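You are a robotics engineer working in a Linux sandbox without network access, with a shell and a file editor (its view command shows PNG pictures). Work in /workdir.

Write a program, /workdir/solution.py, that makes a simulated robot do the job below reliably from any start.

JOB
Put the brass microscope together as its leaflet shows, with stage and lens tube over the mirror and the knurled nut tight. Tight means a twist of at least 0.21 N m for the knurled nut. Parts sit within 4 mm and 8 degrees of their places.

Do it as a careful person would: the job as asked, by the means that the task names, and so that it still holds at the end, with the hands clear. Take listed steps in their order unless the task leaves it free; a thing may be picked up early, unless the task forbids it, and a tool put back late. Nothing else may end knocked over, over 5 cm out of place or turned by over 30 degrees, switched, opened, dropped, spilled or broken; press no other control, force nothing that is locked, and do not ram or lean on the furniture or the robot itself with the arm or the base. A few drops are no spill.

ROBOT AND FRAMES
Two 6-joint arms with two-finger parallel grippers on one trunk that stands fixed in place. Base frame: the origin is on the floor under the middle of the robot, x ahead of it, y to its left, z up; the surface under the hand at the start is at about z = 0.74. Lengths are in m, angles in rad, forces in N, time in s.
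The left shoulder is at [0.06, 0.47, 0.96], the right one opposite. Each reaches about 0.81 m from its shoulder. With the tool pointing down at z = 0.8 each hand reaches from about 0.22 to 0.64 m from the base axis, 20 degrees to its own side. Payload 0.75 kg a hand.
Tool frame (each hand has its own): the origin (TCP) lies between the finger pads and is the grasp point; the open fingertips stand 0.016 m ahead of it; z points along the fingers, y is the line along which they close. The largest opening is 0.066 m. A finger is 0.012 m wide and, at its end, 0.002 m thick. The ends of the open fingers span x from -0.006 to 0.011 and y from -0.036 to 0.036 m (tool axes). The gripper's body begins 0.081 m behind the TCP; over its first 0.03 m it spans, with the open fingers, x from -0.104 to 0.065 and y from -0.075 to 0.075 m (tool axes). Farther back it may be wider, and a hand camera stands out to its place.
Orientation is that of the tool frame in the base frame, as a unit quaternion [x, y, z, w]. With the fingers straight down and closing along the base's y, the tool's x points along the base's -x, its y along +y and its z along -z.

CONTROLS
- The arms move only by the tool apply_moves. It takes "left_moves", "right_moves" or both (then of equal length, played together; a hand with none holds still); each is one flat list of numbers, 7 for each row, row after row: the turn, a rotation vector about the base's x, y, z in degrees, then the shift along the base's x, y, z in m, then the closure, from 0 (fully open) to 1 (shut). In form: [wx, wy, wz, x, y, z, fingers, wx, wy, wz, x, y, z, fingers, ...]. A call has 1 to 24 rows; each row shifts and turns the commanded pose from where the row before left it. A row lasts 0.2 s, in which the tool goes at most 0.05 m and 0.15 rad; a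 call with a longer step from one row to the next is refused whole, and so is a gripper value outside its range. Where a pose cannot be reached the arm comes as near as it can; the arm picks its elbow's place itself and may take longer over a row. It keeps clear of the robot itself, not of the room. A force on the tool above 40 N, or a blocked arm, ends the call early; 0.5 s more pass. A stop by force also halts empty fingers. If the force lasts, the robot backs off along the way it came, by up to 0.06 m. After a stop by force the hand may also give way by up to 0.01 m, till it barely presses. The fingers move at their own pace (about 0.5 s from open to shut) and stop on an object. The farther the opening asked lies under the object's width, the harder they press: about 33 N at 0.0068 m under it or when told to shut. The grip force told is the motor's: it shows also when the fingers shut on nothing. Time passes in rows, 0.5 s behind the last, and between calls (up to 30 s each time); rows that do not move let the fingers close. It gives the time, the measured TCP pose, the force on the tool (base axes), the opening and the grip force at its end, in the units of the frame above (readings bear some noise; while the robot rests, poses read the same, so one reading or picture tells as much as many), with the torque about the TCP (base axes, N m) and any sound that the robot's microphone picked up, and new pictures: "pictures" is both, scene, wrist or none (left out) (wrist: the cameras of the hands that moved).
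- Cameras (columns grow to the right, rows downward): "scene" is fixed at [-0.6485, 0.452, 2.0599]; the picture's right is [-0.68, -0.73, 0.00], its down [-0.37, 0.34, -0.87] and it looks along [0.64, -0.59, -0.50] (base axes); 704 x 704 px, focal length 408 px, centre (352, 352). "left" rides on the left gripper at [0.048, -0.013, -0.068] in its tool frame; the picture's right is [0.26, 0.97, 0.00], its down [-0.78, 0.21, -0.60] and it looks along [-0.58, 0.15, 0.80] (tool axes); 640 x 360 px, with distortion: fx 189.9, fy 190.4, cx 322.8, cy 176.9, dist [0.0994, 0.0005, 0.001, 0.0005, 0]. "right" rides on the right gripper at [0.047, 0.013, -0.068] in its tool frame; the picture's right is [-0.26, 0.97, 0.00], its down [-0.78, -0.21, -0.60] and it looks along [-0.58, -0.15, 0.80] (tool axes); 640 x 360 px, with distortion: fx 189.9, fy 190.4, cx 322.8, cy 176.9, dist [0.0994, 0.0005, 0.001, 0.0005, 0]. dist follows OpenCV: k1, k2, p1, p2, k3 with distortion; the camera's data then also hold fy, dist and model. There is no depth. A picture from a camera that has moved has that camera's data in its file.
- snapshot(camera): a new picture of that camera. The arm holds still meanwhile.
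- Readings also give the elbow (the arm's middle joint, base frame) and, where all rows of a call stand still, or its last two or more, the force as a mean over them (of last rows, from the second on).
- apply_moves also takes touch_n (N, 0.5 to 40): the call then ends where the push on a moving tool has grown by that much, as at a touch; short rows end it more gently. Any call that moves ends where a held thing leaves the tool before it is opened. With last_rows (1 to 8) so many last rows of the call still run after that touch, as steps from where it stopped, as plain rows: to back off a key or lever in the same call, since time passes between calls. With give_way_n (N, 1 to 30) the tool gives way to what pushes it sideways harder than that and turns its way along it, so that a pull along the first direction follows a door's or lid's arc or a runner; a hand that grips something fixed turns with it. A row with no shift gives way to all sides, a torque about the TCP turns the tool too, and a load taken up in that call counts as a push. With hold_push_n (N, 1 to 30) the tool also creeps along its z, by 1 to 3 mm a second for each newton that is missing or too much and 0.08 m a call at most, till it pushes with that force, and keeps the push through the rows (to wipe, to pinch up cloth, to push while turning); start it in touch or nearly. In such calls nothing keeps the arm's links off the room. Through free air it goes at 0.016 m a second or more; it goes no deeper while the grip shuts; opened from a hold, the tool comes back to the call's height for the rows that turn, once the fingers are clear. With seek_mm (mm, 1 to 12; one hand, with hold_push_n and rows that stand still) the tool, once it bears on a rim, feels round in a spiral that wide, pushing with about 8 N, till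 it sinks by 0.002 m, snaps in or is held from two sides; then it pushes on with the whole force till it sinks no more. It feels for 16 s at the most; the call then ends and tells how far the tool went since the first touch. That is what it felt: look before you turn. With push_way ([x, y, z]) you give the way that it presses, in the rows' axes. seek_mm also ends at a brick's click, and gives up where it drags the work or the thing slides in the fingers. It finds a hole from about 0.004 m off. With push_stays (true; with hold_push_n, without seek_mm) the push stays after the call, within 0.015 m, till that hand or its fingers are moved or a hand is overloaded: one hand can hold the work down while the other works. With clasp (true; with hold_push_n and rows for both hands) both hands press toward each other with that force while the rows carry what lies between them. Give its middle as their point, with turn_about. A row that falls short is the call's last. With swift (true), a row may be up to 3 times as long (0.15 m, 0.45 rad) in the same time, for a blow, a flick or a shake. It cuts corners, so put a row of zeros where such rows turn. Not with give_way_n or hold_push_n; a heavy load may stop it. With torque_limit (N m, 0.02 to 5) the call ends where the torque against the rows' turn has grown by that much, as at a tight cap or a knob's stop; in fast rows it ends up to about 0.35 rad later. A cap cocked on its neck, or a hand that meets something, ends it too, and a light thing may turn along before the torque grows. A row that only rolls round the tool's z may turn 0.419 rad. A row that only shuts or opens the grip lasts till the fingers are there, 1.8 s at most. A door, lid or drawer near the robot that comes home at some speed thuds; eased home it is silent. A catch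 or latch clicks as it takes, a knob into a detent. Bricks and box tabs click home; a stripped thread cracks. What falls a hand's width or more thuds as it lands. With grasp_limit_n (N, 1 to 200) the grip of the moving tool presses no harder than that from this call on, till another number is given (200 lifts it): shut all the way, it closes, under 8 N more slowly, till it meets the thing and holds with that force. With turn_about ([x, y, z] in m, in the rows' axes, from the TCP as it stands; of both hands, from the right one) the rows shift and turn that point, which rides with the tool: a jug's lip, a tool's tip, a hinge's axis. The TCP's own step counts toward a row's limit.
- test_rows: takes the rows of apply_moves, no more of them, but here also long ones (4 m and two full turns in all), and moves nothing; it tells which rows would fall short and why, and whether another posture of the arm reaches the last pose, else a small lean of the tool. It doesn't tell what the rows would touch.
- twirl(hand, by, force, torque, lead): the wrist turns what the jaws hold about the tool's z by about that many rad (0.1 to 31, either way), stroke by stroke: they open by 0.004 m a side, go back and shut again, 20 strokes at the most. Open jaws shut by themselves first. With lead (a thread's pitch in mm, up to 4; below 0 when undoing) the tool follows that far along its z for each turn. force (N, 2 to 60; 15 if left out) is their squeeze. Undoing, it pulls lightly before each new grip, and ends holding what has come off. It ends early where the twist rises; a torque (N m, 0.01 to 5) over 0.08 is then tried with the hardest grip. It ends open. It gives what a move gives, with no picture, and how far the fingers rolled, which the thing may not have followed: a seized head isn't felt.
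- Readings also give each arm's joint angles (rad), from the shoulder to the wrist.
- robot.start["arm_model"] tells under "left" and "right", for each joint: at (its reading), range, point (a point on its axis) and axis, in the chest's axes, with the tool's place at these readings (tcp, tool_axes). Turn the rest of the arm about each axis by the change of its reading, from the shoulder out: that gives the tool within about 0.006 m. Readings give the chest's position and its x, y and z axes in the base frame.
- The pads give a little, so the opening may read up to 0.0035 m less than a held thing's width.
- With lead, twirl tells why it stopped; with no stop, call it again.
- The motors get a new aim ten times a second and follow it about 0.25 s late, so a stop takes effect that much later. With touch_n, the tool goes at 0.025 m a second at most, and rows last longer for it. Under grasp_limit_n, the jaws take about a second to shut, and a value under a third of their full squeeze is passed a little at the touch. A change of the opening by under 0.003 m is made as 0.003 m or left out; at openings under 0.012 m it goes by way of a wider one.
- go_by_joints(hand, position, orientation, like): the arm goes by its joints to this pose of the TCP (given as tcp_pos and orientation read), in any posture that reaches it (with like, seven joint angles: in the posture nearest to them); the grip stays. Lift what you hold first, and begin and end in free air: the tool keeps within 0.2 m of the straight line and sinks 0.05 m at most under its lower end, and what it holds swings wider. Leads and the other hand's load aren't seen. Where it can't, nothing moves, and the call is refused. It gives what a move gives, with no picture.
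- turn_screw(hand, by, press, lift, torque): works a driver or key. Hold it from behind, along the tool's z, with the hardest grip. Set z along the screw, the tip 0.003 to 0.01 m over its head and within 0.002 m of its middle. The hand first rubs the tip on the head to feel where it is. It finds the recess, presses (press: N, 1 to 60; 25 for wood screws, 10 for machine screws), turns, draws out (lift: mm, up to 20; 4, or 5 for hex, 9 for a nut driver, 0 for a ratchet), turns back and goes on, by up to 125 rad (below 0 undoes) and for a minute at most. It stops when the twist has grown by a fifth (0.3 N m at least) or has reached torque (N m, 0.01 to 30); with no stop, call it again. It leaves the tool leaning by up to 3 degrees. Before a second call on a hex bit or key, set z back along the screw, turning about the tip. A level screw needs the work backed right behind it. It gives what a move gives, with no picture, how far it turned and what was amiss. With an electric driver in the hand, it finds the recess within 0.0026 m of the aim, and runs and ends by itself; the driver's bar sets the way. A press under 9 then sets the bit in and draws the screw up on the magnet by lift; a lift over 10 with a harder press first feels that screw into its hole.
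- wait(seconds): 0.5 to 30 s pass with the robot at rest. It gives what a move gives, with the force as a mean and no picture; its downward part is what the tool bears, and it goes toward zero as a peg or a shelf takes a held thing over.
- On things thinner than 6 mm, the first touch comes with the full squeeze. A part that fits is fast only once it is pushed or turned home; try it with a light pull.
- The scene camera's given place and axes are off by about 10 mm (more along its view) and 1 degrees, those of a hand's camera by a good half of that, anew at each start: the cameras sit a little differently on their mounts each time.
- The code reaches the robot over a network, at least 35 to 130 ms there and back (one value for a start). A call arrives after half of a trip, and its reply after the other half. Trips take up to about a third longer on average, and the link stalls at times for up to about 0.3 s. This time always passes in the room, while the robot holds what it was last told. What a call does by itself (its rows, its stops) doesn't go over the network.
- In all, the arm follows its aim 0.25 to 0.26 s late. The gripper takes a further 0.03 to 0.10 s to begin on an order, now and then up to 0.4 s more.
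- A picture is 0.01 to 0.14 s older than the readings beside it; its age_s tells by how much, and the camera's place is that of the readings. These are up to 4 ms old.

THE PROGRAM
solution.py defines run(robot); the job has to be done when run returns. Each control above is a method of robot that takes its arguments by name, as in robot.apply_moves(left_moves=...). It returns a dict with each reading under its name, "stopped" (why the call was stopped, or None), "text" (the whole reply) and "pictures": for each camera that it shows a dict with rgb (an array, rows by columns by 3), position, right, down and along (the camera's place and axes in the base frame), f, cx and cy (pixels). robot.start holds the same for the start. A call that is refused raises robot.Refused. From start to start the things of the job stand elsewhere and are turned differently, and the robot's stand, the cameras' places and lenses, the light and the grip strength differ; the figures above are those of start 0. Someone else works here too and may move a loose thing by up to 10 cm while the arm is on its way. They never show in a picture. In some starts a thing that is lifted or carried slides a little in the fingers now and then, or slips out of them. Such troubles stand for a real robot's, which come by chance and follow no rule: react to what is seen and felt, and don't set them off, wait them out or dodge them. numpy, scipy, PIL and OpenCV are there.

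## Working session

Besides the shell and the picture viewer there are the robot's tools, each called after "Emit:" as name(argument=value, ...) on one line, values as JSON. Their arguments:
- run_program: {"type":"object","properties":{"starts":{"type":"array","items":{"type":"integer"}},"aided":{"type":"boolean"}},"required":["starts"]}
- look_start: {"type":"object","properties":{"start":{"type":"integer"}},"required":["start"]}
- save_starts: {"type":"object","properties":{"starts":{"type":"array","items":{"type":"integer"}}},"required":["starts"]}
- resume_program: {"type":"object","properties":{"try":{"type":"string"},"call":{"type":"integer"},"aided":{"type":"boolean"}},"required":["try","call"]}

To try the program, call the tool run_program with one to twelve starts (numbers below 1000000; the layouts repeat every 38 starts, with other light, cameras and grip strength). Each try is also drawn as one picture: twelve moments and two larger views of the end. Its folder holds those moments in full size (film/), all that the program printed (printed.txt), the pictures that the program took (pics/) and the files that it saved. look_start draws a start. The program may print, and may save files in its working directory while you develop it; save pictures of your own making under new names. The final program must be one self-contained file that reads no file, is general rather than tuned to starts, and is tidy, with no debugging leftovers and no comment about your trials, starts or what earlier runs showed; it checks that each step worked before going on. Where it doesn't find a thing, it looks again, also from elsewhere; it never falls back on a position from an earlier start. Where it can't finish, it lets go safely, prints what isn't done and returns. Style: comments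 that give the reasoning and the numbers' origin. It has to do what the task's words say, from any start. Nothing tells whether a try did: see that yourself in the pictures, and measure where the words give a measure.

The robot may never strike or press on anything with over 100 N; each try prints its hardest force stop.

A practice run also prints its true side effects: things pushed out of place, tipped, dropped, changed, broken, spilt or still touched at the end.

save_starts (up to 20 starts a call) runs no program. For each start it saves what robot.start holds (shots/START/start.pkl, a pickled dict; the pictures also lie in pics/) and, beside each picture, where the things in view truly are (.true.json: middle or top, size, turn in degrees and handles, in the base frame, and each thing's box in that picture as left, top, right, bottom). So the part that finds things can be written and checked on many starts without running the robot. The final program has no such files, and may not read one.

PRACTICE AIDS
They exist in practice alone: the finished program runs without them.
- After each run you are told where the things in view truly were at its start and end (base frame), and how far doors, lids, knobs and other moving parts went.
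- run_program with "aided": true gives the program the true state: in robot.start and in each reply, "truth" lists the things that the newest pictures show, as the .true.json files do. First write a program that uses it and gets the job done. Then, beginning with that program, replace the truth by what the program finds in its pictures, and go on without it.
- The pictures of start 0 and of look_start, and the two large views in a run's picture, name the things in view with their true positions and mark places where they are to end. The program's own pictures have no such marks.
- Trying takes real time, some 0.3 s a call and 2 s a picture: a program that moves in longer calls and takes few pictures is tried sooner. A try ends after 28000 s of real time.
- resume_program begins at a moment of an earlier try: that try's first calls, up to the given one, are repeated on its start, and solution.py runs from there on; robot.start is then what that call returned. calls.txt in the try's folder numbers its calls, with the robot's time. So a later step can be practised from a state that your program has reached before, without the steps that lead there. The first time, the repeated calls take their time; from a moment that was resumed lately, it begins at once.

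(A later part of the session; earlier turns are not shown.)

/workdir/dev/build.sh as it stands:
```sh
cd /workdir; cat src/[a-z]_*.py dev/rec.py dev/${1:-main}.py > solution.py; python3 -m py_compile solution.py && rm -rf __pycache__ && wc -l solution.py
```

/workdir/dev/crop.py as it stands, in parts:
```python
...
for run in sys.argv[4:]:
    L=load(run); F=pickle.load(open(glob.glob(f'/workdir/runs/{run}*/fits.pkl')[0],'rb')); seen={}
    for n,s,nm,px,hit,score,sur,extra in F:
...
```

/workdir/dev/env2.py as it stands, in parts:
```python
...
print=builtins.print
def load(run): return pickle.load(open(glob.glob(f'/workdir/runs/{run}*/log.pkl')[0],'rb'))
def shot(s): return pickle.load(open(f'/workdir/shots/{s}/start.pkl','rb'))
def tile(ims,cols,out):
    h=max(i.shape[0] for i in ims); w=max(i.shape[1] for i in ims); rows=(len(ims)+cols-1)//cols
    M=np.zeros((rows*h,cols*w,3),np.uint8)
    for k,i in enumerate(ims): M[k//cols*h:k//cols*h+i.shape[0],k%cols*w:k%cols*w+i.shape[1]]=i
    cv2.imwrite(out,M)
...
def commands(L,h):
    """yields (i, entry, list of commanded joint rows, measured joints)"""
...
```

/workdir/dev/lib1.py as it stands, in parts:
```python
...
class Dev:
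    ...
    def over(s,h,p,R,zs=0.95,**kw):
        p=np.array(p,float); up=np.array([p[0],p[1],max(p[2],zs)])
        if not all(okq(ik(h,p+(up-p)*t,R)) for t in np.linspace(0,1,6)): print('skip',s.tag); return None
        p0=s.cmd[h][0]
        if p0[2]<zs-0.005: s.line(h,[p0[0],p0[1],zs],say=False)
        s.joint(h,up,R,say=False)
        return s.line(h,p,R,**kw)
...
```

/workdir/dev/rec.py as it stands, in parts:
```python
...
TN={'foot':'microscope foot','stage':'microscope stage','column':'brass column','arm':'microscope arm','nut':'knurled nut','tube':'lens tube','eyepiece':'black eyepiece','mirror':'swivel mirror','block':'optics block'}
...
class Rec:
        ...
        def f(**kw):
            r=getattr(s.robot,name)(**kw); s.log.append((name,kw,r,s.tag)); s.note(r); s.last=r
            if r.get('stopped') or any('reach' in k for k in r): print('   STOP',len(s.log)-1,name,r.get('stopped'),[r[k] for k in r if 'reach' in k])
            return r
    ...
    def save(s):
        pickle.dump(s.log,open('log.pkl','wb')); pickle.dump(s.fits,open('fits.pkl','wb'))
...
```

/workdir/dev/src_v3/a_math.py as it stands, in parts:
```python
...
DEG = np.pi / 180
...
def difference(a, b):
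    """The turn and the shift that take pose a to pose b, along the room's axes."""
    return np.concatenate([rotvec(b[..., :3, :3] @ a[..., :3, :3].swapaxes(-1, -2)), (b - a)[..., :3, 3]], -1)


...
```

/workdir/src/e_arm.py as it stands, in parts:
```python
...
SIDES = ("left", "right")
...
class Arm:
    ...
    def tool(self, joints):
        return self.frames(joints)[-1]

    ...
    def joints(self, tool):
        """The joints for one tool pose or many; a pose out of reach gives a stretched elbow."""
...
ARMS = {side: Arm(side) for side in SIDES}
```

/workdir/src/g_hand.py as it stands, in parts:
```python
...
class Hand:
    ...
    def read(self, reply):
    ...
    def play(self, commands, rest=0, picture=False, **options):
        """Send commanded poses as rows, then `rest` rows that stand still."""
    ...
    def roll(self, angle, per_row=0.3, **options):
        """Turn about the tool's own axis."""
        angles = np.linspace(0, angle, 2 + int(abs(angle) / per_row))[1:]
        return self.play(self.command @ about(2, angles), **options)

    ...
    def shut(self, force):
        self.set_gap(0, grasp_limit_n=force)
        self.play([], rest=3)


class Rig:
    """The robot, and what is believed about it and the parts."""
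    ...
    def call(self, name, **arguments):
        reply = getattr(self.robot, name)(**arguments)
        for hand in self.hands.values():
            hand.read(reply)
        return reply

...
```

```bash
cd /workdir; export OMP_NUM_THREADS=1 OPENBLAS_NUM_THREADS=1; cat > dev/calls.py <<'E'
exec(open('/workdir/dev/env2.py').read())
L=load(sys.argv[1]); a,b=int(sys.argv[2]),int(sys.argv[3])
for h in SIDES:
    C=None
    for i,e,rows,q in commands(L,h):
        if rows: C=rows[-1]
        if not a<=i<=b or not rows: continue
        r=e[2]; T=ARMS[h].tool(q)
        print(h[0],i,len(rows),'p',(T[:3,3]*1000).round(1),'q',q.round(2),'lead',(difference(T,ARMS[h].tool(C))*U).round(1),'F',np.round(r[h+'_ft_force'],0),'tw %.2f'%(T[:3,2]@r[h+'_ft_torque']),'gap %.1f'%(r[h+'_finger_gap']*1000),'P' if r.get('pictures') else '',r.get('stopped') or '',r.get('sound') or r.get('sounds') or '')
E
python3 dev/calls.py 019_start9 360 384;python3 dev/calls.py 019_start7 482 500
```

```text
l 360 5 p [498.8 136.8 912.5] q [0.64 0.73 0.94 0.01 1.43 2.7 ] lead [-2.9 -2.2 -0.7  1.5 -4.2 15.8] F [ 4. -3. -2.] tw -0.01 gap 46.2   
l 361 5 p [498.1 137.3 906.1] q [0.64 0.75 0.94 0.01 1.43 2.7 ] lead [-2.1 -1.2 -0.4  1.8 -3.8  1.9] F [-8.  6. -1.] tw 0.04 gap 46.2   
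l 362 1 p [498.3 136.9 904.9] q [0.64 0.75 0.94 0.01 1.43 2.7 ] lead [-2.  -1.1 -0.2  2.8 -3.7  1.7] F [-7.  6. -0.] tw 0.02 gap 46.2   
l 363 1 p [499.7 135.8 904.4] q [0.64 0.75 0.93 0.01 1.43 2.7 ] lead [-1.8 -1.   0.   2.4 -2.6  1.7] F [-8.  6. -1.] tw 0.01 gap 46.2   
l 364 1 p [499.5 135.8 903.2] q [0.65 0.76 0.92 0.01 1.44 2.7 ] lead [-1.9 -1.2  0.1  2.6 -1.8  2.7] F [-7.  6. -0.] tw 0.08 gap 46.2   
l 365 1 p [499.4 135.9 903.2] q [0.65 0.76 0.92 0.01 1.44 2.7 ] lead [-2.  -1.4  0.2  2.9 -1.1  3.4] F [-6.  6. -1.] tw 0.01 gap 46.2   
l 366 1 p [501.4 136.3 901.4] q [0.64 0.76 0.93 0.01 1.43 2.71] lead [-2.  -0.9 -0.1  1.1 -0.8  5.8] F [ 4. -3.  0.] tw 0.08 gap 46.2   
l 367 1 p [499.6 136.1 900.5] q [0.64 0.76 0.93 0.01 1.43 2.71] lead [-2.1 -1.2 -0.3  1.8 -0.1  8.6] F [ 3. -2.  0.] tw -0.06 gap 46.2   
l 368 2 p [499.9 137.4 900.6] q [0.64 0.76 0.93 0.01 1.43 2.71] lead [-2.1 -1.2 -0.4  1.5 -1.4  8.5] F [ 7. -5.  4.] tw 0.01 gap 29.4   
l 369 3 p [499.9 137.4 900.6] q [0.64 0.76 0.93 0.01 1.43 2.71] lead [-2.1 -1.3 -0.4  1.5 -1.4  8.5] F [ 7. -5.  2.] tw 0.01 gap 29.4   
l 370 24 p [501.5 140.3 900.7] q [ 0.63  0.76  0.93  0.04  1.43 -1.93] lead [-1.1 -2.2 -0.9 -0.1 -4.3  8.4] F [-3.  3. -1.] tw -0.10 gap 28.5   
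l 371 4 p [502.7 142.2 900.7] q [ 0.63  0.76  0.93  0.02  1.43 -2.69] lead [-1.7 -1.7 -1.4 -1.3 -6.2  8.4] F [-2.  2. -1.] tw -0.11 gap 28.5   
l 372 2 p [500.1 140.8 900.8] q [ 0.63  0.76  0.93  0.02  1.44 -2.7 ] lead [-1.9 -2.  -0.8  1.3 -4.8  8.3] F [-2.  1. -1.] tw -0.04 gap 41.6   
l 373 1 p [500.1 140.7 900.9] q [ 0.63  0.76  0.93  0.02  1.44 -2.7 ] lead [-1.9 -2.  -0.8  1.3 -4.7  8.2] F [-2.  2. -1.] tw -0.04 gap 41.6 P  
l 374 16 p [499.1 141.8 903.4] q [0.64 0.74 0.95 0.01 1.43 2.69] lead [-2.3 -1.2 -0.2  2.3 -5.8  5.7] F [-4.  5. -2.] tw 0.06 gap 41.6   
l 375 1 p [500.8 137.4 907.6] q [0.64 0.75 0.92 0.02 1.44 2.7 ] lead [-2.  -1.1 -0.2  1.7 -5.6  2.4] F [-8.  6. -1.] tw 0.08 gap 41.6   
l 376 1 p [501.5 136.5 907.9] q [0.64 0.75 0.92 0.02 1.43 2.7 ] lead [-1.5 -0.8 -0.2  0.6 -4.5 -0.3] F [-2.  2.  1.] tw 0.00 gap 41.6   
l 377 1 p [500.8 137.4 904. ] q [0.64 0.76 0.93 0.01 1.44 2.7 ] lead [-1.8 -0.7 -0.5  0.4 -4.6  1. ] F [-4.  5.  0.] tw 0.06 gap 41.6   
l 378 2 p [502.7 138.5 903.7] q [0.64 0.76 0.92 0.01 1.44 2.7 ] lead [-1.9 -0.6 -0.4 -1.5 -5.7  1.3] F [1. 1. 2.] tw -0.04 gap 28.3   
l 379 3 p [502.7 138.5 903.7] q [0.64 0.76 0.92 0.01 1.44 2.7 ] lead [-1.9 -0.6 -0.4 -1.5 -5.7  1.3] F [2. 1. 2.] tw -0.02 gap 28.3   
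l 380 24 p [515.1 149.5 903.3] q [ 0.6   0.77  0.91  0.03  1.43 -1.93] lead [ -0.5  -0.9  -2.8 -13.9 -16.7   1.7] F [ 6.  0. -0.] tw -0.13 gap 26.7   
l 381 4 p [513.6 144.1 905.2] q [ 0.62  0.77  0.9   0.01  1.43 -2.69] lead [ -1.   -0.   -2.1 -12.4 -11.3  -0.2] F [14. -6.  2.] tw -0.13 gap 26.7   
l 382 2 p [503.1 138.7 903.9] q [ 0.64  0.77  0.9   0.02  1.45 -2.7 ] lead [-1.7 -1.3 -0.7 -1.9 -5.9  1.1] F [ 4. -1.  3.] tw -0.02 gap 41.9   
l 383 1 p [502.6 138.9 902.1] q [ 0.64  0.77  0.91  0.02  1.45 -2.7 ] lead [-1.7 -1.5 -0.7 -1.4 -6.1  2.9] F [ 5. -1.  1.] tw -0.01 gap 41.9 P  
l 384 4 p [501.1 139.2 907.9] q [ 0.64  0.77  0.89  0.02  1.48 -2.7 ] lead [-2.8 -3.1 -0.7  1.1 -7.1 16.6] F [-2.  2. -3.] tw 0.01 gap 41.9   
r 482 4 p [436.7 -99.8 892.2] q [ 0.79  0.7   1.06 -0.05  1.41  2.69] lead [ 1.9 -0.2 -0.  -1.   3.5  6. ] F [-3. -6. -1.] tw -0.07 gap 28.6   
r 483 2 p [434.3 -99.2 892.4] q [ 0.8   0.7   1.06 -0.04  1.42  2.7 ] lead [ 2.  -0.6  0.4  1.4  2.9  5.8] F [-6. -6. -0.] tw -0.13 gap 41.6   
r 484 1 p [434.4 -99.  892.5] q [ 0.8   0.71  1.06 -0.04  1.42  2.7 ] lead [ 2.  -0.6  0.4  1.3  2.7  5.7] F [-5. -6.  0.] tw -0.08 gap 41.6 P  
r 485 16 p [433.7 -98.  892.8] q [ 0.79  0.71  1.04 -0.03  1.43 -2.69] lead [ 1.8 -1.5  1.3  2.   1.7  5.4] F [-4. -3.  0.] tw 0.08 gap 41.5   
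r 486 1 p [434.8 -97.8 894.2] q [ 0.79  0.71  1.04 -0.03  1.44 -2.7 ] lead [ 2.1 -1.6  1.   3.4  1.5  5.3] F [-6. -6. -1.] tw 0.11 gap 41.5   
r 487 1 p [435.2 -96.7 894.2] q [ 0.79  0.71  1.04 -0.03  1.43 -2.71] lead [ 2.  -1.5  0.6  4.   0.2  5.2] F [-3. -2.  0.] tw 0.07 gap 41.5   
r 488 1 p [435.7 -97.2 894.2] q [ 0.79  0.71  1.04 -0.03  1.43 -2.71] lead [ 1.9 -1.5  0.1  4.2 -0.2  5.2] F [-5. -5. -1.] tw 0.04 gap 41.5   
r 489 2 p [437.7 -98.4 894.3] q [ 0.79  0.72  1.03 -0.03  1.43 -2.71] lead [ 2.1 -1.4  0.3  2.2  1.   5.1] F [ 0. -1.  3.] tw 0.04 gap 28.7   
r 490 3 p [437.7 -98.4 894.3] q [ 0.79  0.72  1.03 -0.03  1.43 -2.71] lead [ 2.1 -1.4  0.4  2.2  1.   5.1] F [0. 1. 4.] tw 0.03 gap 28.7   
r 491 24 p [ 450.3 -114.5  894.5] q [ 0.75  0.7   1.06 -0.02  1.41 -0.76] lead [   1.2   -4.2 -151.   -10.4   17.1    4.9] F [-2. -2. -0.] tw -0.01 gap 0.0  stopped in row 11 (right hand): the held thing left the tool; the commanded pose is now the measured one 
r 492 2 p [ 450.3 -114.5  894.5] q [ 0.75  0.7   1.06 -0.02  1.41 -0.76] lead [-0.  0.  0. -0. -0.  0.] F [0. 0. 0.] tw 0.02 gap 0.0   
r 493 3 p [ 450.3 -114.5  894.5] q [ 0.75  0.7   1.06 -0.02  1.41 -0.76] lead [-0.  0.  0. -0. -0. -0.] F [1. 1. 0.] tw 0.01 gap 0.0   
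r 494 3 p [ 449.9 -114.5  894.6] q [ 0.75  0.7   1.06 -0.02  1.41 -0.73] lead [-0.  -0.2 -0.3  0.4 -0.  -0.1] F [-2. -3. -0.] tw -0.11 gap 0.0   
r 495 3 p [ 450.3 -114.4  894.5] q [ 0.75  0.7   1.06 -0.02  1.41 -0.69] lead [-0.  -0.  -0.3 -0.  -0.1  0. ] F [ 1.  1. -1.] tw -0.13 gap 0.0   
r 496 3 p [ 450.1 -114.7  894.6] q [ 0.75  0.7   1.06 -0.02  1.41 -0.65] lead [ 0.1 -0.1 -0.6  0.2  0.2 -0.1] F [-3. -4. -0.] tw -0.07 gap 0.0   
r 497 3 p [ 450.5 -114.6  894.5] q [ 0.75  0.7   1.06 -0.02  1.41 -0.61] lead [ 0.1  0.1 -0.3 -0.2  0.1  0. ] F [1. 2. 1.] tw -0.09 gap 0.0   
r 498 3 p [ 450.4 -114.8  894.5] q [ 0.75  0.7   1.06 -0.02  1.41 -0.57] lead [ 0.2 -0.  -0.6 -0.1  0.3  0. ] F [-3. -4.  0.] tw -0.07 gap 0.0   
r 499 3 p [ 450.5 -115.2  894.5] q [ 0.75  0.7   1.06 -0.02  1.41 -0.53] lead [ 0.2 -0.  -0.2 -0.2  0.7  0. ] F [-3. -3. -0.] tw -0.10 gap 0.0   
r 500 3 p [ 451.4 -114.6  894.5] q [ 0.75  0.7   1.06 -0.03  1.41 -0.49] lead [ 0.1  0.3 -0.3 -1.1  0.1  0. ] F [2. 0. 1.] tw -0.05 gap 0.0   
```

```bash
cd /workdir; export OMP_NUM_THREADS=1 OPENBLAS_NUM_THREADS=1; python3 dev/calls.py 019_start6 470 490; python3 - <<'E'
exec(open('/workdir/dev/env2.py').read())
r=shot(0); m=r['arm_model']['left']; print(m.keys())
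for k,v in m.items(): print(k,v)
E
cat > dev/e12.py <<'E'
def run(robot):
    R=Rec(robot); rig=Rig(R); h=rig.hands['right']; h.closure=1.0
    def show(tag,r=None):
        r=h.play([],rest=2,picture=True); R.snapshot(camera='scene'); n,f,a=(R.T[TN[k]] for k in ('nut','foot','arm'))
        print(tag,'roll %.1f'%(h.joints[5]/DEG),'tw %.2f'%h.twist,'gap %.1f'%(h.gap*1000),(h.reading[:3,3]*1000).round(1),'F',r['right_ft_force'],'nut',n['yaw'],n['centre'],'foot',f['yaw'],f['centre'],f['tilt'],'arm',a['yaw'],a['tilt'],r.get('sound'))
    try:
        h.shut(7); show('light')
        for k in range(9):
            h.roll(0.2,0.1,rest=1); t=h.twist; show('l %.2f'%t)
        h.shut(200); show('hard')
        for k in range(16):
            h.roll(0.05,rest=1); t=h.twist; show('h %.2f'%t)
        for k in range(12):
            h.roll(-0.05,rest=1); t=h.twist; show('b %.2f'%t)
    except Trouble as e: print(e)
    R.save()
E
sh dev/build.sh e12
```

```text
r 470 2 p [367.   -9.3 895.8] q [ 0.95  0.8   0.87  0.08  1.49 -2.7 ] lead [ 1.8 -1.6  0.9 -3.   5.5  9.6] F [-3. -5. -1.] tw 0.07 gap 41.7   
r 471 1 p [366.7  -9.  898.1] q [ 0.96  0.8   0.86  0.08  1.49 -2.7 ] lead [ 1.9 -1.8  0.8 -3.2  6.3  8.3] F [-5. -8. -2.] tw -0.00 gap 41.7   
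r 472 1 p [366.6  -6.1 896.1] q [ 0.96  0.8   0.87  0.08  1.47 -2.7 ] lead [ 1.5 -1.4  0.6 -3.3  4.2  9.8] F [0. 0. 1.] tw -0.02 gap 41.7   
r 473 1 p [366.   -7.1 896.1] q [ 0.96  0.8   0.87  0.08  1.48 -2.7 ] lead [ 1.5 -1.3  0.3 -2.8  4.1 10.6] F [3. 3. 0.] tw 0.02 gap 41.7   
r 474 2 p [366.3  -7.7 897.1] q [ 0.96  0.8   0.87  0.07  1.48 -2.7 ] lead [ 1.7 -1.3  0.3 -3.1  4.7  9.6] F [4. 4. 6.] tw 0.03 gap 28.9   
r 475 3 p [366.3  -7.7 897.1] q [ 0.96  0.8   0.87  0.07  1.48 -2.7 ] lead [ 1.7 -1.3  0.3 -3.1  4.7  9.6] F [4. 4. 5.] tw 0.01 gap 28.9   
r 476 24 p [366.1  -8.2 896.7] q [ 0.96  0.8   0.88  0.08  1.47 -1.46] lead [  9.3  -9.1 166.6  -2.9   5.2  10. ] F [-1.  0.  1.] tw 0.26 gap 28.9  stopped in row 8 (right hand): the torque grew by the amount asked; the commanded pose is now the measured one 
r 477 2 p [366.   -8.2 896.7] q [ 0.96  0.8   0.88  0.08  1.47 -1.47] lead [-0.   0.  -0.6  0.1  0.   0. ] F [-0.  2.  0.] tw 0.18 gap 28.1   
r 478 3 p [366.   -8.2 896.7] q [ 0.96  0.8   0.87  0.08  1.48 -1.47] lead [ 0.  -0.  -0.7  0.1  0.   0. ] F [1. 0. 1.] tw 0.13 gap 28.1   
r 479 3 p [366.2  -8.3 896.8] q [ 0.96  0.8   0.87  0.07  1.48 -1.44] lead [ 0.2  0.3 -1.6 -0.1  0.1 -0.1] F [ 0. -0.  0.] tw -0.26 gap 28.1   
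r 480 3 p [366.2  -8.2 896.7] q [ 0.96  0.8   0.88  0.07  1.47 -1.41] lead [ 0.1  0.4 -2.  -0.1  0.   0. ] F [5. 7. 4.] tw -0.26 gap 28.1   
r 481 3 p [366.   -8.1 896.8] q [ 0.96  0.8   0.87  0.07  1.48 -1.37] lead [ 0.3  0.2 -2.1  0.1 -0.1 -0.1] F [3. 2. 2.] tw -0.26 gap 28.1   
r 482 3 p [366.2  -8.1 896.7] q [ 0.96  0.8   0.87  0.07  1.48 -1.33] lead [ 0.2  0.3 -2.2 -0.1 -0.1  0. ] F [4. 5. 4.] tw -0.38 gap 28.1   
r 483 1 p [366.1  -8.  896.7] q [ 0.96  0.8   0.87  0.07  1.48 -1.34] lead [ 0.4  0.1 -0.4 -0.  -0.2  0. ] F [2. 5. 2.] tw 0.26 gap 28.1   
r 484 2 p [366.2  -7.7 896.3] q [ 0.96  0.8   0.87  0.07  1.47 -1.34] lead [ 0.2  0.3 -0.7 -0.1 -0.5  0.4] F [2. 4. 0.] tw 0.04 gap 41.3   
r 485 4 p [367.9  -6.2 908.2] q [ 0.96  0.79  0.85  0.07  1.49 -1.34] lead [ 0.8 -0.  -0.8 -1.1 -0.9  8. ] F [ 6. 10. -0.] tw 0.01 gap 41.3   
r 486 1 p [365.9  -9.  908.2] q [ 0.96  0.79  0.85  0.07  1.51 -1.34] lead [ 1.  -0.2 -0.8 -0.4  0.7 10.2] F [ 1.  1. -2.] tw -0.00 gap 41.3   
r 487 2 p [366.3  -8.  917.5] q [ 0.96  0.79  0.82  0.07  1.53 -1.34] lead [ 0.9 -0.1 -0.9 -0.8  0.4  8. ] F [-1. -2. -2.] tw -0.04 gap 41.3   
r 488 2 p [365.8  -8.2 927.2] q [ 0.96  0.79  0.79  0.07  1.57 -1.34] lead [ 0.9 -0.1 -1.  -0.6  0.6  7.7] F [-1. -1. -3.] tw -0.01 gap 41.3   
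r 489 3 p [367.   -6.8 952. ] q [ 0.96  0.79  0.71  0.07  1.63 -1.34] lead [ 0.2  0.3 -1.1 -1.8 -0.9 -2.7] F [-5. -7. -2.] tw -0.02 gap 41.3   
r 490 1 p [366.9  -6.7 952.6] q [ 0.96  0.78  0.72  0.07  1.63 -1.35] lead [ 0.1  0.3 -1.1 -1.7 -1.  -3.3] F [-5. -7. -3.] tw -0.04 gap 41.3 P  
dict_keys(['at', 'range', 'point', 'axis', 'slides', 'tcp', 'tool_axes'])
at [0.51138, 0.25412, 0.0, 1.41459, 0.0, 1.49278, 0.50615]
range [[-3.05433, 3.05433], [-1.81514, 1.22173], [0.0, 0.0], [0.03491, 3.10669], [-3.05433, 3.05433], [-1.8326, 2.19911], [-3.05433, 3.05433]]
point [[0.06, 0.47, -0.0481], [0.06, 0.47, 0.0], [0.06, 0.47, 0.0], [0.176, 0.4049, 0.2754], [0.3496, 0.3075, 0.2558], [0.4364, 0.2587, 0.246], [0.4346, 0.2598, 0.1413]]
axis [[0.0, 0.0, -1.0], [0.4894, 0.872, 0.0], [0.0, 0.0, 0.0], [0.4894, 0.872, 0.0], [-0.8679, 0.4871, 0.0978], [0.4894, 0.872, 0.0001], [0.0174, -0.0098, 0.9998]]
slides [False, False, False, False, False, False, False]
tcp [0.433, 0.2607, 0.0463]
tool_axes [[-0.9999, 0.0044, 0.0166], [0.0046, 0.9999, 0.0098], [-0.0166, 0.0098, -0.9998]]
1846 solution.py
```

Emit:
resume_program(try="019_start6", call=473, aided=true)

```text
start 6: the program ran to its end; ended at 781 s after 119 calls; force stops 0; side effects: ms nut is still touched; picture: runs/020_start6/film.png
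truly, at the start (base frame, m): swivel mirror middle [0.469, -0.118, 0.784], turned -78.0 degrees; microscope stage middle [0.336, 0.283, 0.749], turned -130.0 degrees; brass column middle [0.58, 0.101, 0.757], turned -20.0 degrees; microscope arm middle [0.537, 0.223, 0.752], turned -44.0 degrees; lens tube middle [0.352, 0.129, 0.795], turned -62.0 degrees; black eyepiece middle [0.456, 0.178, 0.756], turned 142.0 degrees; knurled nut middle [0.273, 0.132, 0.747], turned -52.0 degrees; optics block middle [0.525, -0.121, 0.757], turned -93.0 degrees; red plug middle [0.424, -0.297, 0.747], turned 0.0 degrees; green plug middle [0.269, -0.307, 0.747], turned 0.0 degrees; microscope foot middle [0.463, 0.085, 0.814], turned -90.0 degrees; yellow plug middle [0.319, -0.352, 0.747], turned 0.0 degrees; blue plug middle [0.374, -0.357, 0.747], turned 0.0 degrees
truly, at the end (base frame, m): swivel mirror middle [0.316, -0.036, 0.77], turned -58.0 degrees; microscope stage middle [0.333, -0.026, 0.813], turned -57.0 degrees; brass column middle [0.366, -0.004, 0.839], turned -38.0 degrees; microscope arm middle [0.339, -0.02, 0.868], turned -59.0 degrees; lens tube middle [0.352, 0.129, 0.795], turned -62.0 degrees; black eyepiece middle [0.456, 0.178, 0.756], turned 142.0 degrees; knurled nut middle [0.366, -0.004, 0.881], turned -126.0 degrees; microscope foot middle [0.331, -0.027, 0.814], turned -57.0 degrees; optics block middle [0.525, -0.122, 0.757], turned -93.0 degrees; red plug middle [0.424, -0.297, 0.747], turned 0.0 degrees; blue plug middle [0.374, -0.357, 0.747], turned 0.0 degrees
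```

```bash
cd /workdir; cat runs/020*/dbg.txt
```

```text
light roll -154.8 tw -0.03 gap 29.3 [365.7  -8.1 897.1] F [3.5, 3.6, 3.7] nut -75.0 [0.366, -0.004, 0.882] foot -57.0 [0.331, -0.027, 0.814] 0 arm -59.0 0 None
l -0.12 roll -143.6 tw -0.12 gap 28.9 [364.5  -8.4 897.2] F [-3.7, -6.5, 0.5] nut -80.0 [0.366, -0.004, 0.882] foot -57.0 [0.331, -0.027, 0.814] 0 arm -59.0 0 None
l -0.11 roll -132.1 tw -0.11 gap 28.9 [364.4  -8.1 897.1] F [-3.4, -5.0, -1.0] nut -91.0 [0.366, -0.004, 0.882] foot -57.0 [0.331, -0.027, 0.814] 0 arm -59.0 0 None
l -0.10 roll -120.4 tw -0.09 gap 28.9 [364.5  -8.1 897.2] F [-0.4, -0.2, 1.2] nut -102.0 [0.366, -0.004, 0.882] foot -57.0 [0.331, -0.027, 0.814] 0 arm -59.0 0 None
l -0.14 roll -109.0 tw -0.09 gap 28.9 [364.6  -7.8 897.2] F [3.3, 3.0, 2.3] nut -113.0 [0.366, -0.004, 0.881] foot -57.0 [0.331, -0.027, 0.814] 0 arm -59.0 0 None
l -0.15 roll -97.7 tw -0.13 gap 28.9 [364.5  -7.6 897.2] F [-4.7, -8.2, 0.1] nut -124.0 [0.366, -0.004, 0.881] foot -57.0 [0.331, -0.027, 0.814] 0 arm -59.0 0 None
l -0.19 roll -85.7 tw -0.14 gap 29.3 [364.1  -6.6 897.3] F [2.6, 1.9, 2.5] nut -132.0 [0.366, -0.004, 0.881] foot -57.0 [0.331, -0.027, 0.814] 0 arm -59.0 0 None
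l -0.16 roll -74.5 tw -0.15 gap 29.6 [365.   -6.9 897.6] F [-0.2, -2.9, 2.3] nut -132.0 [0.366, -0.004, 0.881] foot -57.0 [0.331, -0.027, 0.814] 0 arm -59.0 0 None
l -0.10 roll -62.7 tw -0.09 gap 28.9 [365.   -6.8 897.7] F [-4.4, -6.9, -0.7] nut -132.0 [0.366, -0.004, 0.881] foot -57.0 [0.331, -0.027, 0.814] 0 arm -59.0 0 None
l -0.19 roll -51.7 tw -0.14 gap 29.3 [365.1  -6.1 897.8] F [2.6, 3.2, 1.0] nut -134.0 [0.366, -0.004, 0.881] foot -57.0 [0.331, -0.027, 0.814] 0 arm -59.0 0 None
hard roll -51.4 tw -0.16 gap 28.9 [365.1  -6.1 897.8] F [-0.9, -0.3, 0.5] nut -134.0 [0.366, -0.004, 0.881] foot -57.0 [0.331, -0.027, 0.814] 0 arm -59.0 0 None
h -0.26 roll -48.9 tw -0.22 gap 28.9 [365.2  -6.  897.8] F [-4.3, -5.9, -2.8] nut -137.0 [0.366, -0.004, 0.881] foot -57.0 [0.331, -0.027, 0.814] 0 arm -59.0 0 None
h -0.32 roll -45.9 tw -0.19 gap 28.9 [365.3  -6.  897.8] F [-0.8, -3.1, -0.3] nut -140.0 [0.366, -0.004, 0.881] foot -57.0 [0.331, -0.027, 0.814] 0 arm -59.0 0 None
h -0.32 roll -43.1 tw -0.26 gap 28.9 [365.5  -5.9 897.8] F [3.7, 4.4, 2.3] nut -142.0 [0.366, -0.004, 0.881] foot -57.0 [0.331, -0.027, 0.814] 0 arm -60.0 0 None
h -0.35 roll -40.6 tw -0.28 gap 28.9 [365.4  -6.  897.8] F [-2.6, -4.7, -0.1] nut -145.0 [0.366, -0.004, 0.881] foot -57.0 [0.331, -0.027, 0.814] 0 arm -60.0 0 None
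h -0.37 roll -37.4 tw -0.29 gap 28.9 [365.6  -6.2 897.8] F [-2.3, -4.5, 0.3] nut -147.0 [0.366, -0.004, 0.881] foot -57.0 [0.331, -0.027, 0.814] 0 arm -60.0 0 None
h -0.36 roll -34.5 tw -0.20 gap 28.9 [365.6  -6.5 897.8] F [4.8, 5.9, 2.6] nut -147.0 [0.366, -0.004, 0.881] foot -57.0 [0.331, -0.027, 0.814] 0 arm -60.0 0 None
h -0.33 roll -31.8 tw -0.26 gap 28.9 [365.6  -6.1 897.7] F [0.2, -1.8, -0.8] nut -147.0 [0.366, -0.004, 0.881] foot -57.0 [0.331, -0.027, 0.814] 0 arm -60.0 0 None
h -0.27 roll -29.0 tw -0.21 gap 28.9 [365.7  -6.7 897.7] F [-2.5, -5.8, 0.0] nut -147.0 [0.366, -0.004, 0.881] foot -57.0 [0.331, -0.027, 0.814] 0 arm -60.0 0 None
h -0.19 roll -25.8 tw -0.12 gap 28.9 [365.9  -6.8 897.7] F [6.1, 5.9, 3.7] nut -147.0 [0.366, -0.004, 0.881] foot -57.0 [0.331, -0.027, 0.814] 0 arm -60.0 0 None
h -0.15 roll -23.0 tw -0.13 gap 28.9 [366.   -6.3 897.6] F [5.8, 7.0, 4.9] nut -147.0 [0.366, -0.004, 0.881] foot -57.0 [0.331, -0.027, 0.814] 0 arm -60.0 0 None
h -0.10 roll -20.1 tw -0.03 gap 28.5 [365.9  -7.  897.6] F [-2.9, -6.8, 0.2] nut -147.0 [0.366, -0.004, 0.881] foot -57.0 [0.331, -0.027, 0.814] 0 arm -60.0 0 None
h -0.17 roll -17.4 tw -0.14 gap 28.5 [366.1  -6.3 897.6] F [5.9, 7.2, 4.9] nut -147.0 [0.366, -0.004, 0.881] foot -57.0 [0.331, -0.027, 0.814] 0 arm -60.0 0 None
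h -0.33 roll -14.6 tw -0.27 gap 28.1 [366.   -7.  897.5] F [-2.4, -5.8, -0.7] nut -148.0 [0.366, -0.004, 0.881] foot -57.0 [0.331, -0.027, 0.814] 0 arm -60.0 0 None
h -0.43 roll -11.8 tw -0.26 gap 28.5 [366.1  -7.4 897.5] F [4.0, 2.2, 2.7] nut -149.0 [0.366, -0.004, 0.881] foot -57.0 [0.331, -0.027, 0.814] 0 arm -60.0 0 None
h -0.45 roll -9.1 tw -0.25 gap 28.5 [366.   -7.7 897.6] F [3.1, 1.5, 2.0] nut -150.0 [0.366, -0.004, 0.881] foot -57.0 [0.331, -0.027, 0.814] 0 arm -60.0 0 None
h -0.51 roll -6.4 tw -0.36 gap 28.5 [366.   -7.9 897.7] F [3.4, 2.6, 3.2] nut -152.0 [0.366, -0.004, 0.881] foot -57.0 [0.331, -0.027, 0.814] 0 arm -60.0 0 None
b 0.16 roll -7.4 tw 0.10 gap 28.5 [365.8  -8.2 897.7] F [-4.1, -7.3, 0.9] nut -152.0 [0.366, -0.004, 0.881] foot -57.0 [0.331, -0.027, 0.814] 0 arm -60.0 0 None
b 0.26 roll -10.2 tw 0.17 gap 28.1 [366.   -7.6 897.7] F [0.7, 0.3, 1.9] nut -152.0 [0.366, -0.004, 0.881] foot -57.0 [0.331, -0.027, 0.814] 0 arm -60.0 0 None
b 0.41 roll -13.3 tw 0.26 gap 28.5 [366.1  -7.3 897.6] F [0.6, 0.9, 2.0] nut -151.0 [0.366, -0.004, 0.881] foot -57.0 [0.331, -0.027, 0.814] 0 arm -60.0 0 None
b 0.31 roll -15.9 tw 0.16 gap 28.5 [366.   -7.4 897.6] F [-1.1, -1.6, 0.8] nut -149.0 [0.366, -0.004, 0.881] foot -57.0 [0.331, -0.027, 0.814] 0 arm -60.0 0 None
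b 0.36 roll -19.0 tw 0.21 gap 28.5 [366.   -7.4 897.7] F [-0.9, -2.7, -0.3] nut -146.0 [0.366, -0.004, 0.881] foot -57.0 [0.331, -0.027, 0.814] 0 arm -60.0 0 None
b 0.26 roll -21.7 tw 0.23 gap 28.5 [365.9  -7.4 897.7] F [-1.1, -1.8, 0.5] nut -143.0 [0.366, -0.004, 0.881] foot -57.0 [0.331, -0.027, 0.814] 0 arm -60.0 0 None
b 0.26 roll -24.7 tw 0.17 gap 28.5 [365.9  -7.4 897.6] F [-1.0, 0.1, 0.6] nut -140.0 [0.366, -0.004, 0.881] foot -57.0 [0.331, -0.027, 0.814] 0 arm -60.0 0 None
b 0.24 roll -27.6 tw 0.18 gap 28.5 [365.9  -7.4 897.6] F [2.0, 1.4, 1.8] nut -137.0 [0.366, -0.004, 0.881] foot -57.0 [0.331, -0.027, 0.814] 0 arm -60.0 0 None
b 0.20 roll -30.4 tw 0.17 gap 28.5 [365.9  -7.4 897.6] F [5.4, 5.9, 4.6] nut -134.0 [0.366, -0.004, 0.881] foot -57.0 [0.331, -0.027, 0.814] 0 arm -59.0 0 None
b 0.15 roll -33.5 tw 0.14 gap 28.5 [365.8  -7.4 897.6] F [4.9, 5.2, 5.3] nut -131.0 [0.366, -0.004, 0.881] foot -57.0 [0.331, -0.027, 0.814] 0 arm -59.0 0 None
b 0.19 roll -36.4 tw 0.14 gap 28.5 [365.8  -7.4 897.5] F [3.5, 5.0, 4.5] nut -128.0 [0.366, -0.004, 0.881] foot -57.0 [0.331, -0.027, 0.814] 0 arm -59.0 0 None
b 0.14 roll -39.1 tw 0.12 gap 28.5 [365.8  -7.4 897.5] F [4.2, 4.3, 3.6] nut -126.0 [0.366, -0.004, 0.881] foot -57.0 [0.331, -0.027, 0.814] 0 arm -59.0 0 None
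```

```bash
cd /workdir; export OMP_NUM_THREADS=1 OPENBLAS_NUM_THREADS=1; cat > dev/over.py <<'E'
# usage: over.py out cols scale x0 y0 x1 y1 run:call[r] ...   (fitted outline points: green hit, red miss)
exec(open('/workdir/dev/env2.py').read())
out,cols,scale=sys.argv[1],int(sys.argv[2]),float(sys.argv[3]); x0,y0,x1,y1=map(int,sys.argv[4:8]); ims=[]; cache={}
for a in sys.argv[8:]:
    run,a=a.split(':')
    if run not in cache: cache={run:(load(run),pickle.load(open(glob.glob(f'/workdir/runs/{run}*/fits.pkl')[0],'rb')))}
    L,F=cache[run]
    raw=a.endswith('r'); i=int(a.rstrip('r'))
    while not L[i][2].get('pictures'): i-=1
    for side,p in L[i][2]['pictures'].items():
        im=cv2.resize(p['rgb'][y0:y1,x0:x1,::-1],None,fx=scale,fy=scale,interpolation=cv2.INTER_CUBIC if scale>=1 else cv2.INTER_AREA); last={}
        for n,s,name,px,hit,score,sur,extra in F:
            if n==i and s==side and not extra: last[name]=(px,hit,score)
        for name,(px,hit,score) in last.items():
            if not raw:
                for (u,v),h in zip(px,hit): cv2.circle(im,(int((u-x0+.5)*scale),int((v-y0+.5)*scale)),1 if scale>1.1 else 0,(0,255,0) if h>0.4 else (0,0,255),-1)
        cv2.putText(im,f'{run[-3:]} {i} {side[0]} {L[i][3]} '+' '.join(f'{n[:3]} {v[2]:.2f}' for n,v in last.items()),(3,14),0,0.45,(0,255,255),1); ims.append(im)
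tile(ims,cols,out)
E
python3 dev/over.py pics/o.png 2 1.25 0 0 640 360 019_start1:115 019_start1:254 019_start1:222 019_start3:104 019_start3:164 019_start4:86
```

```text
(no output)
```

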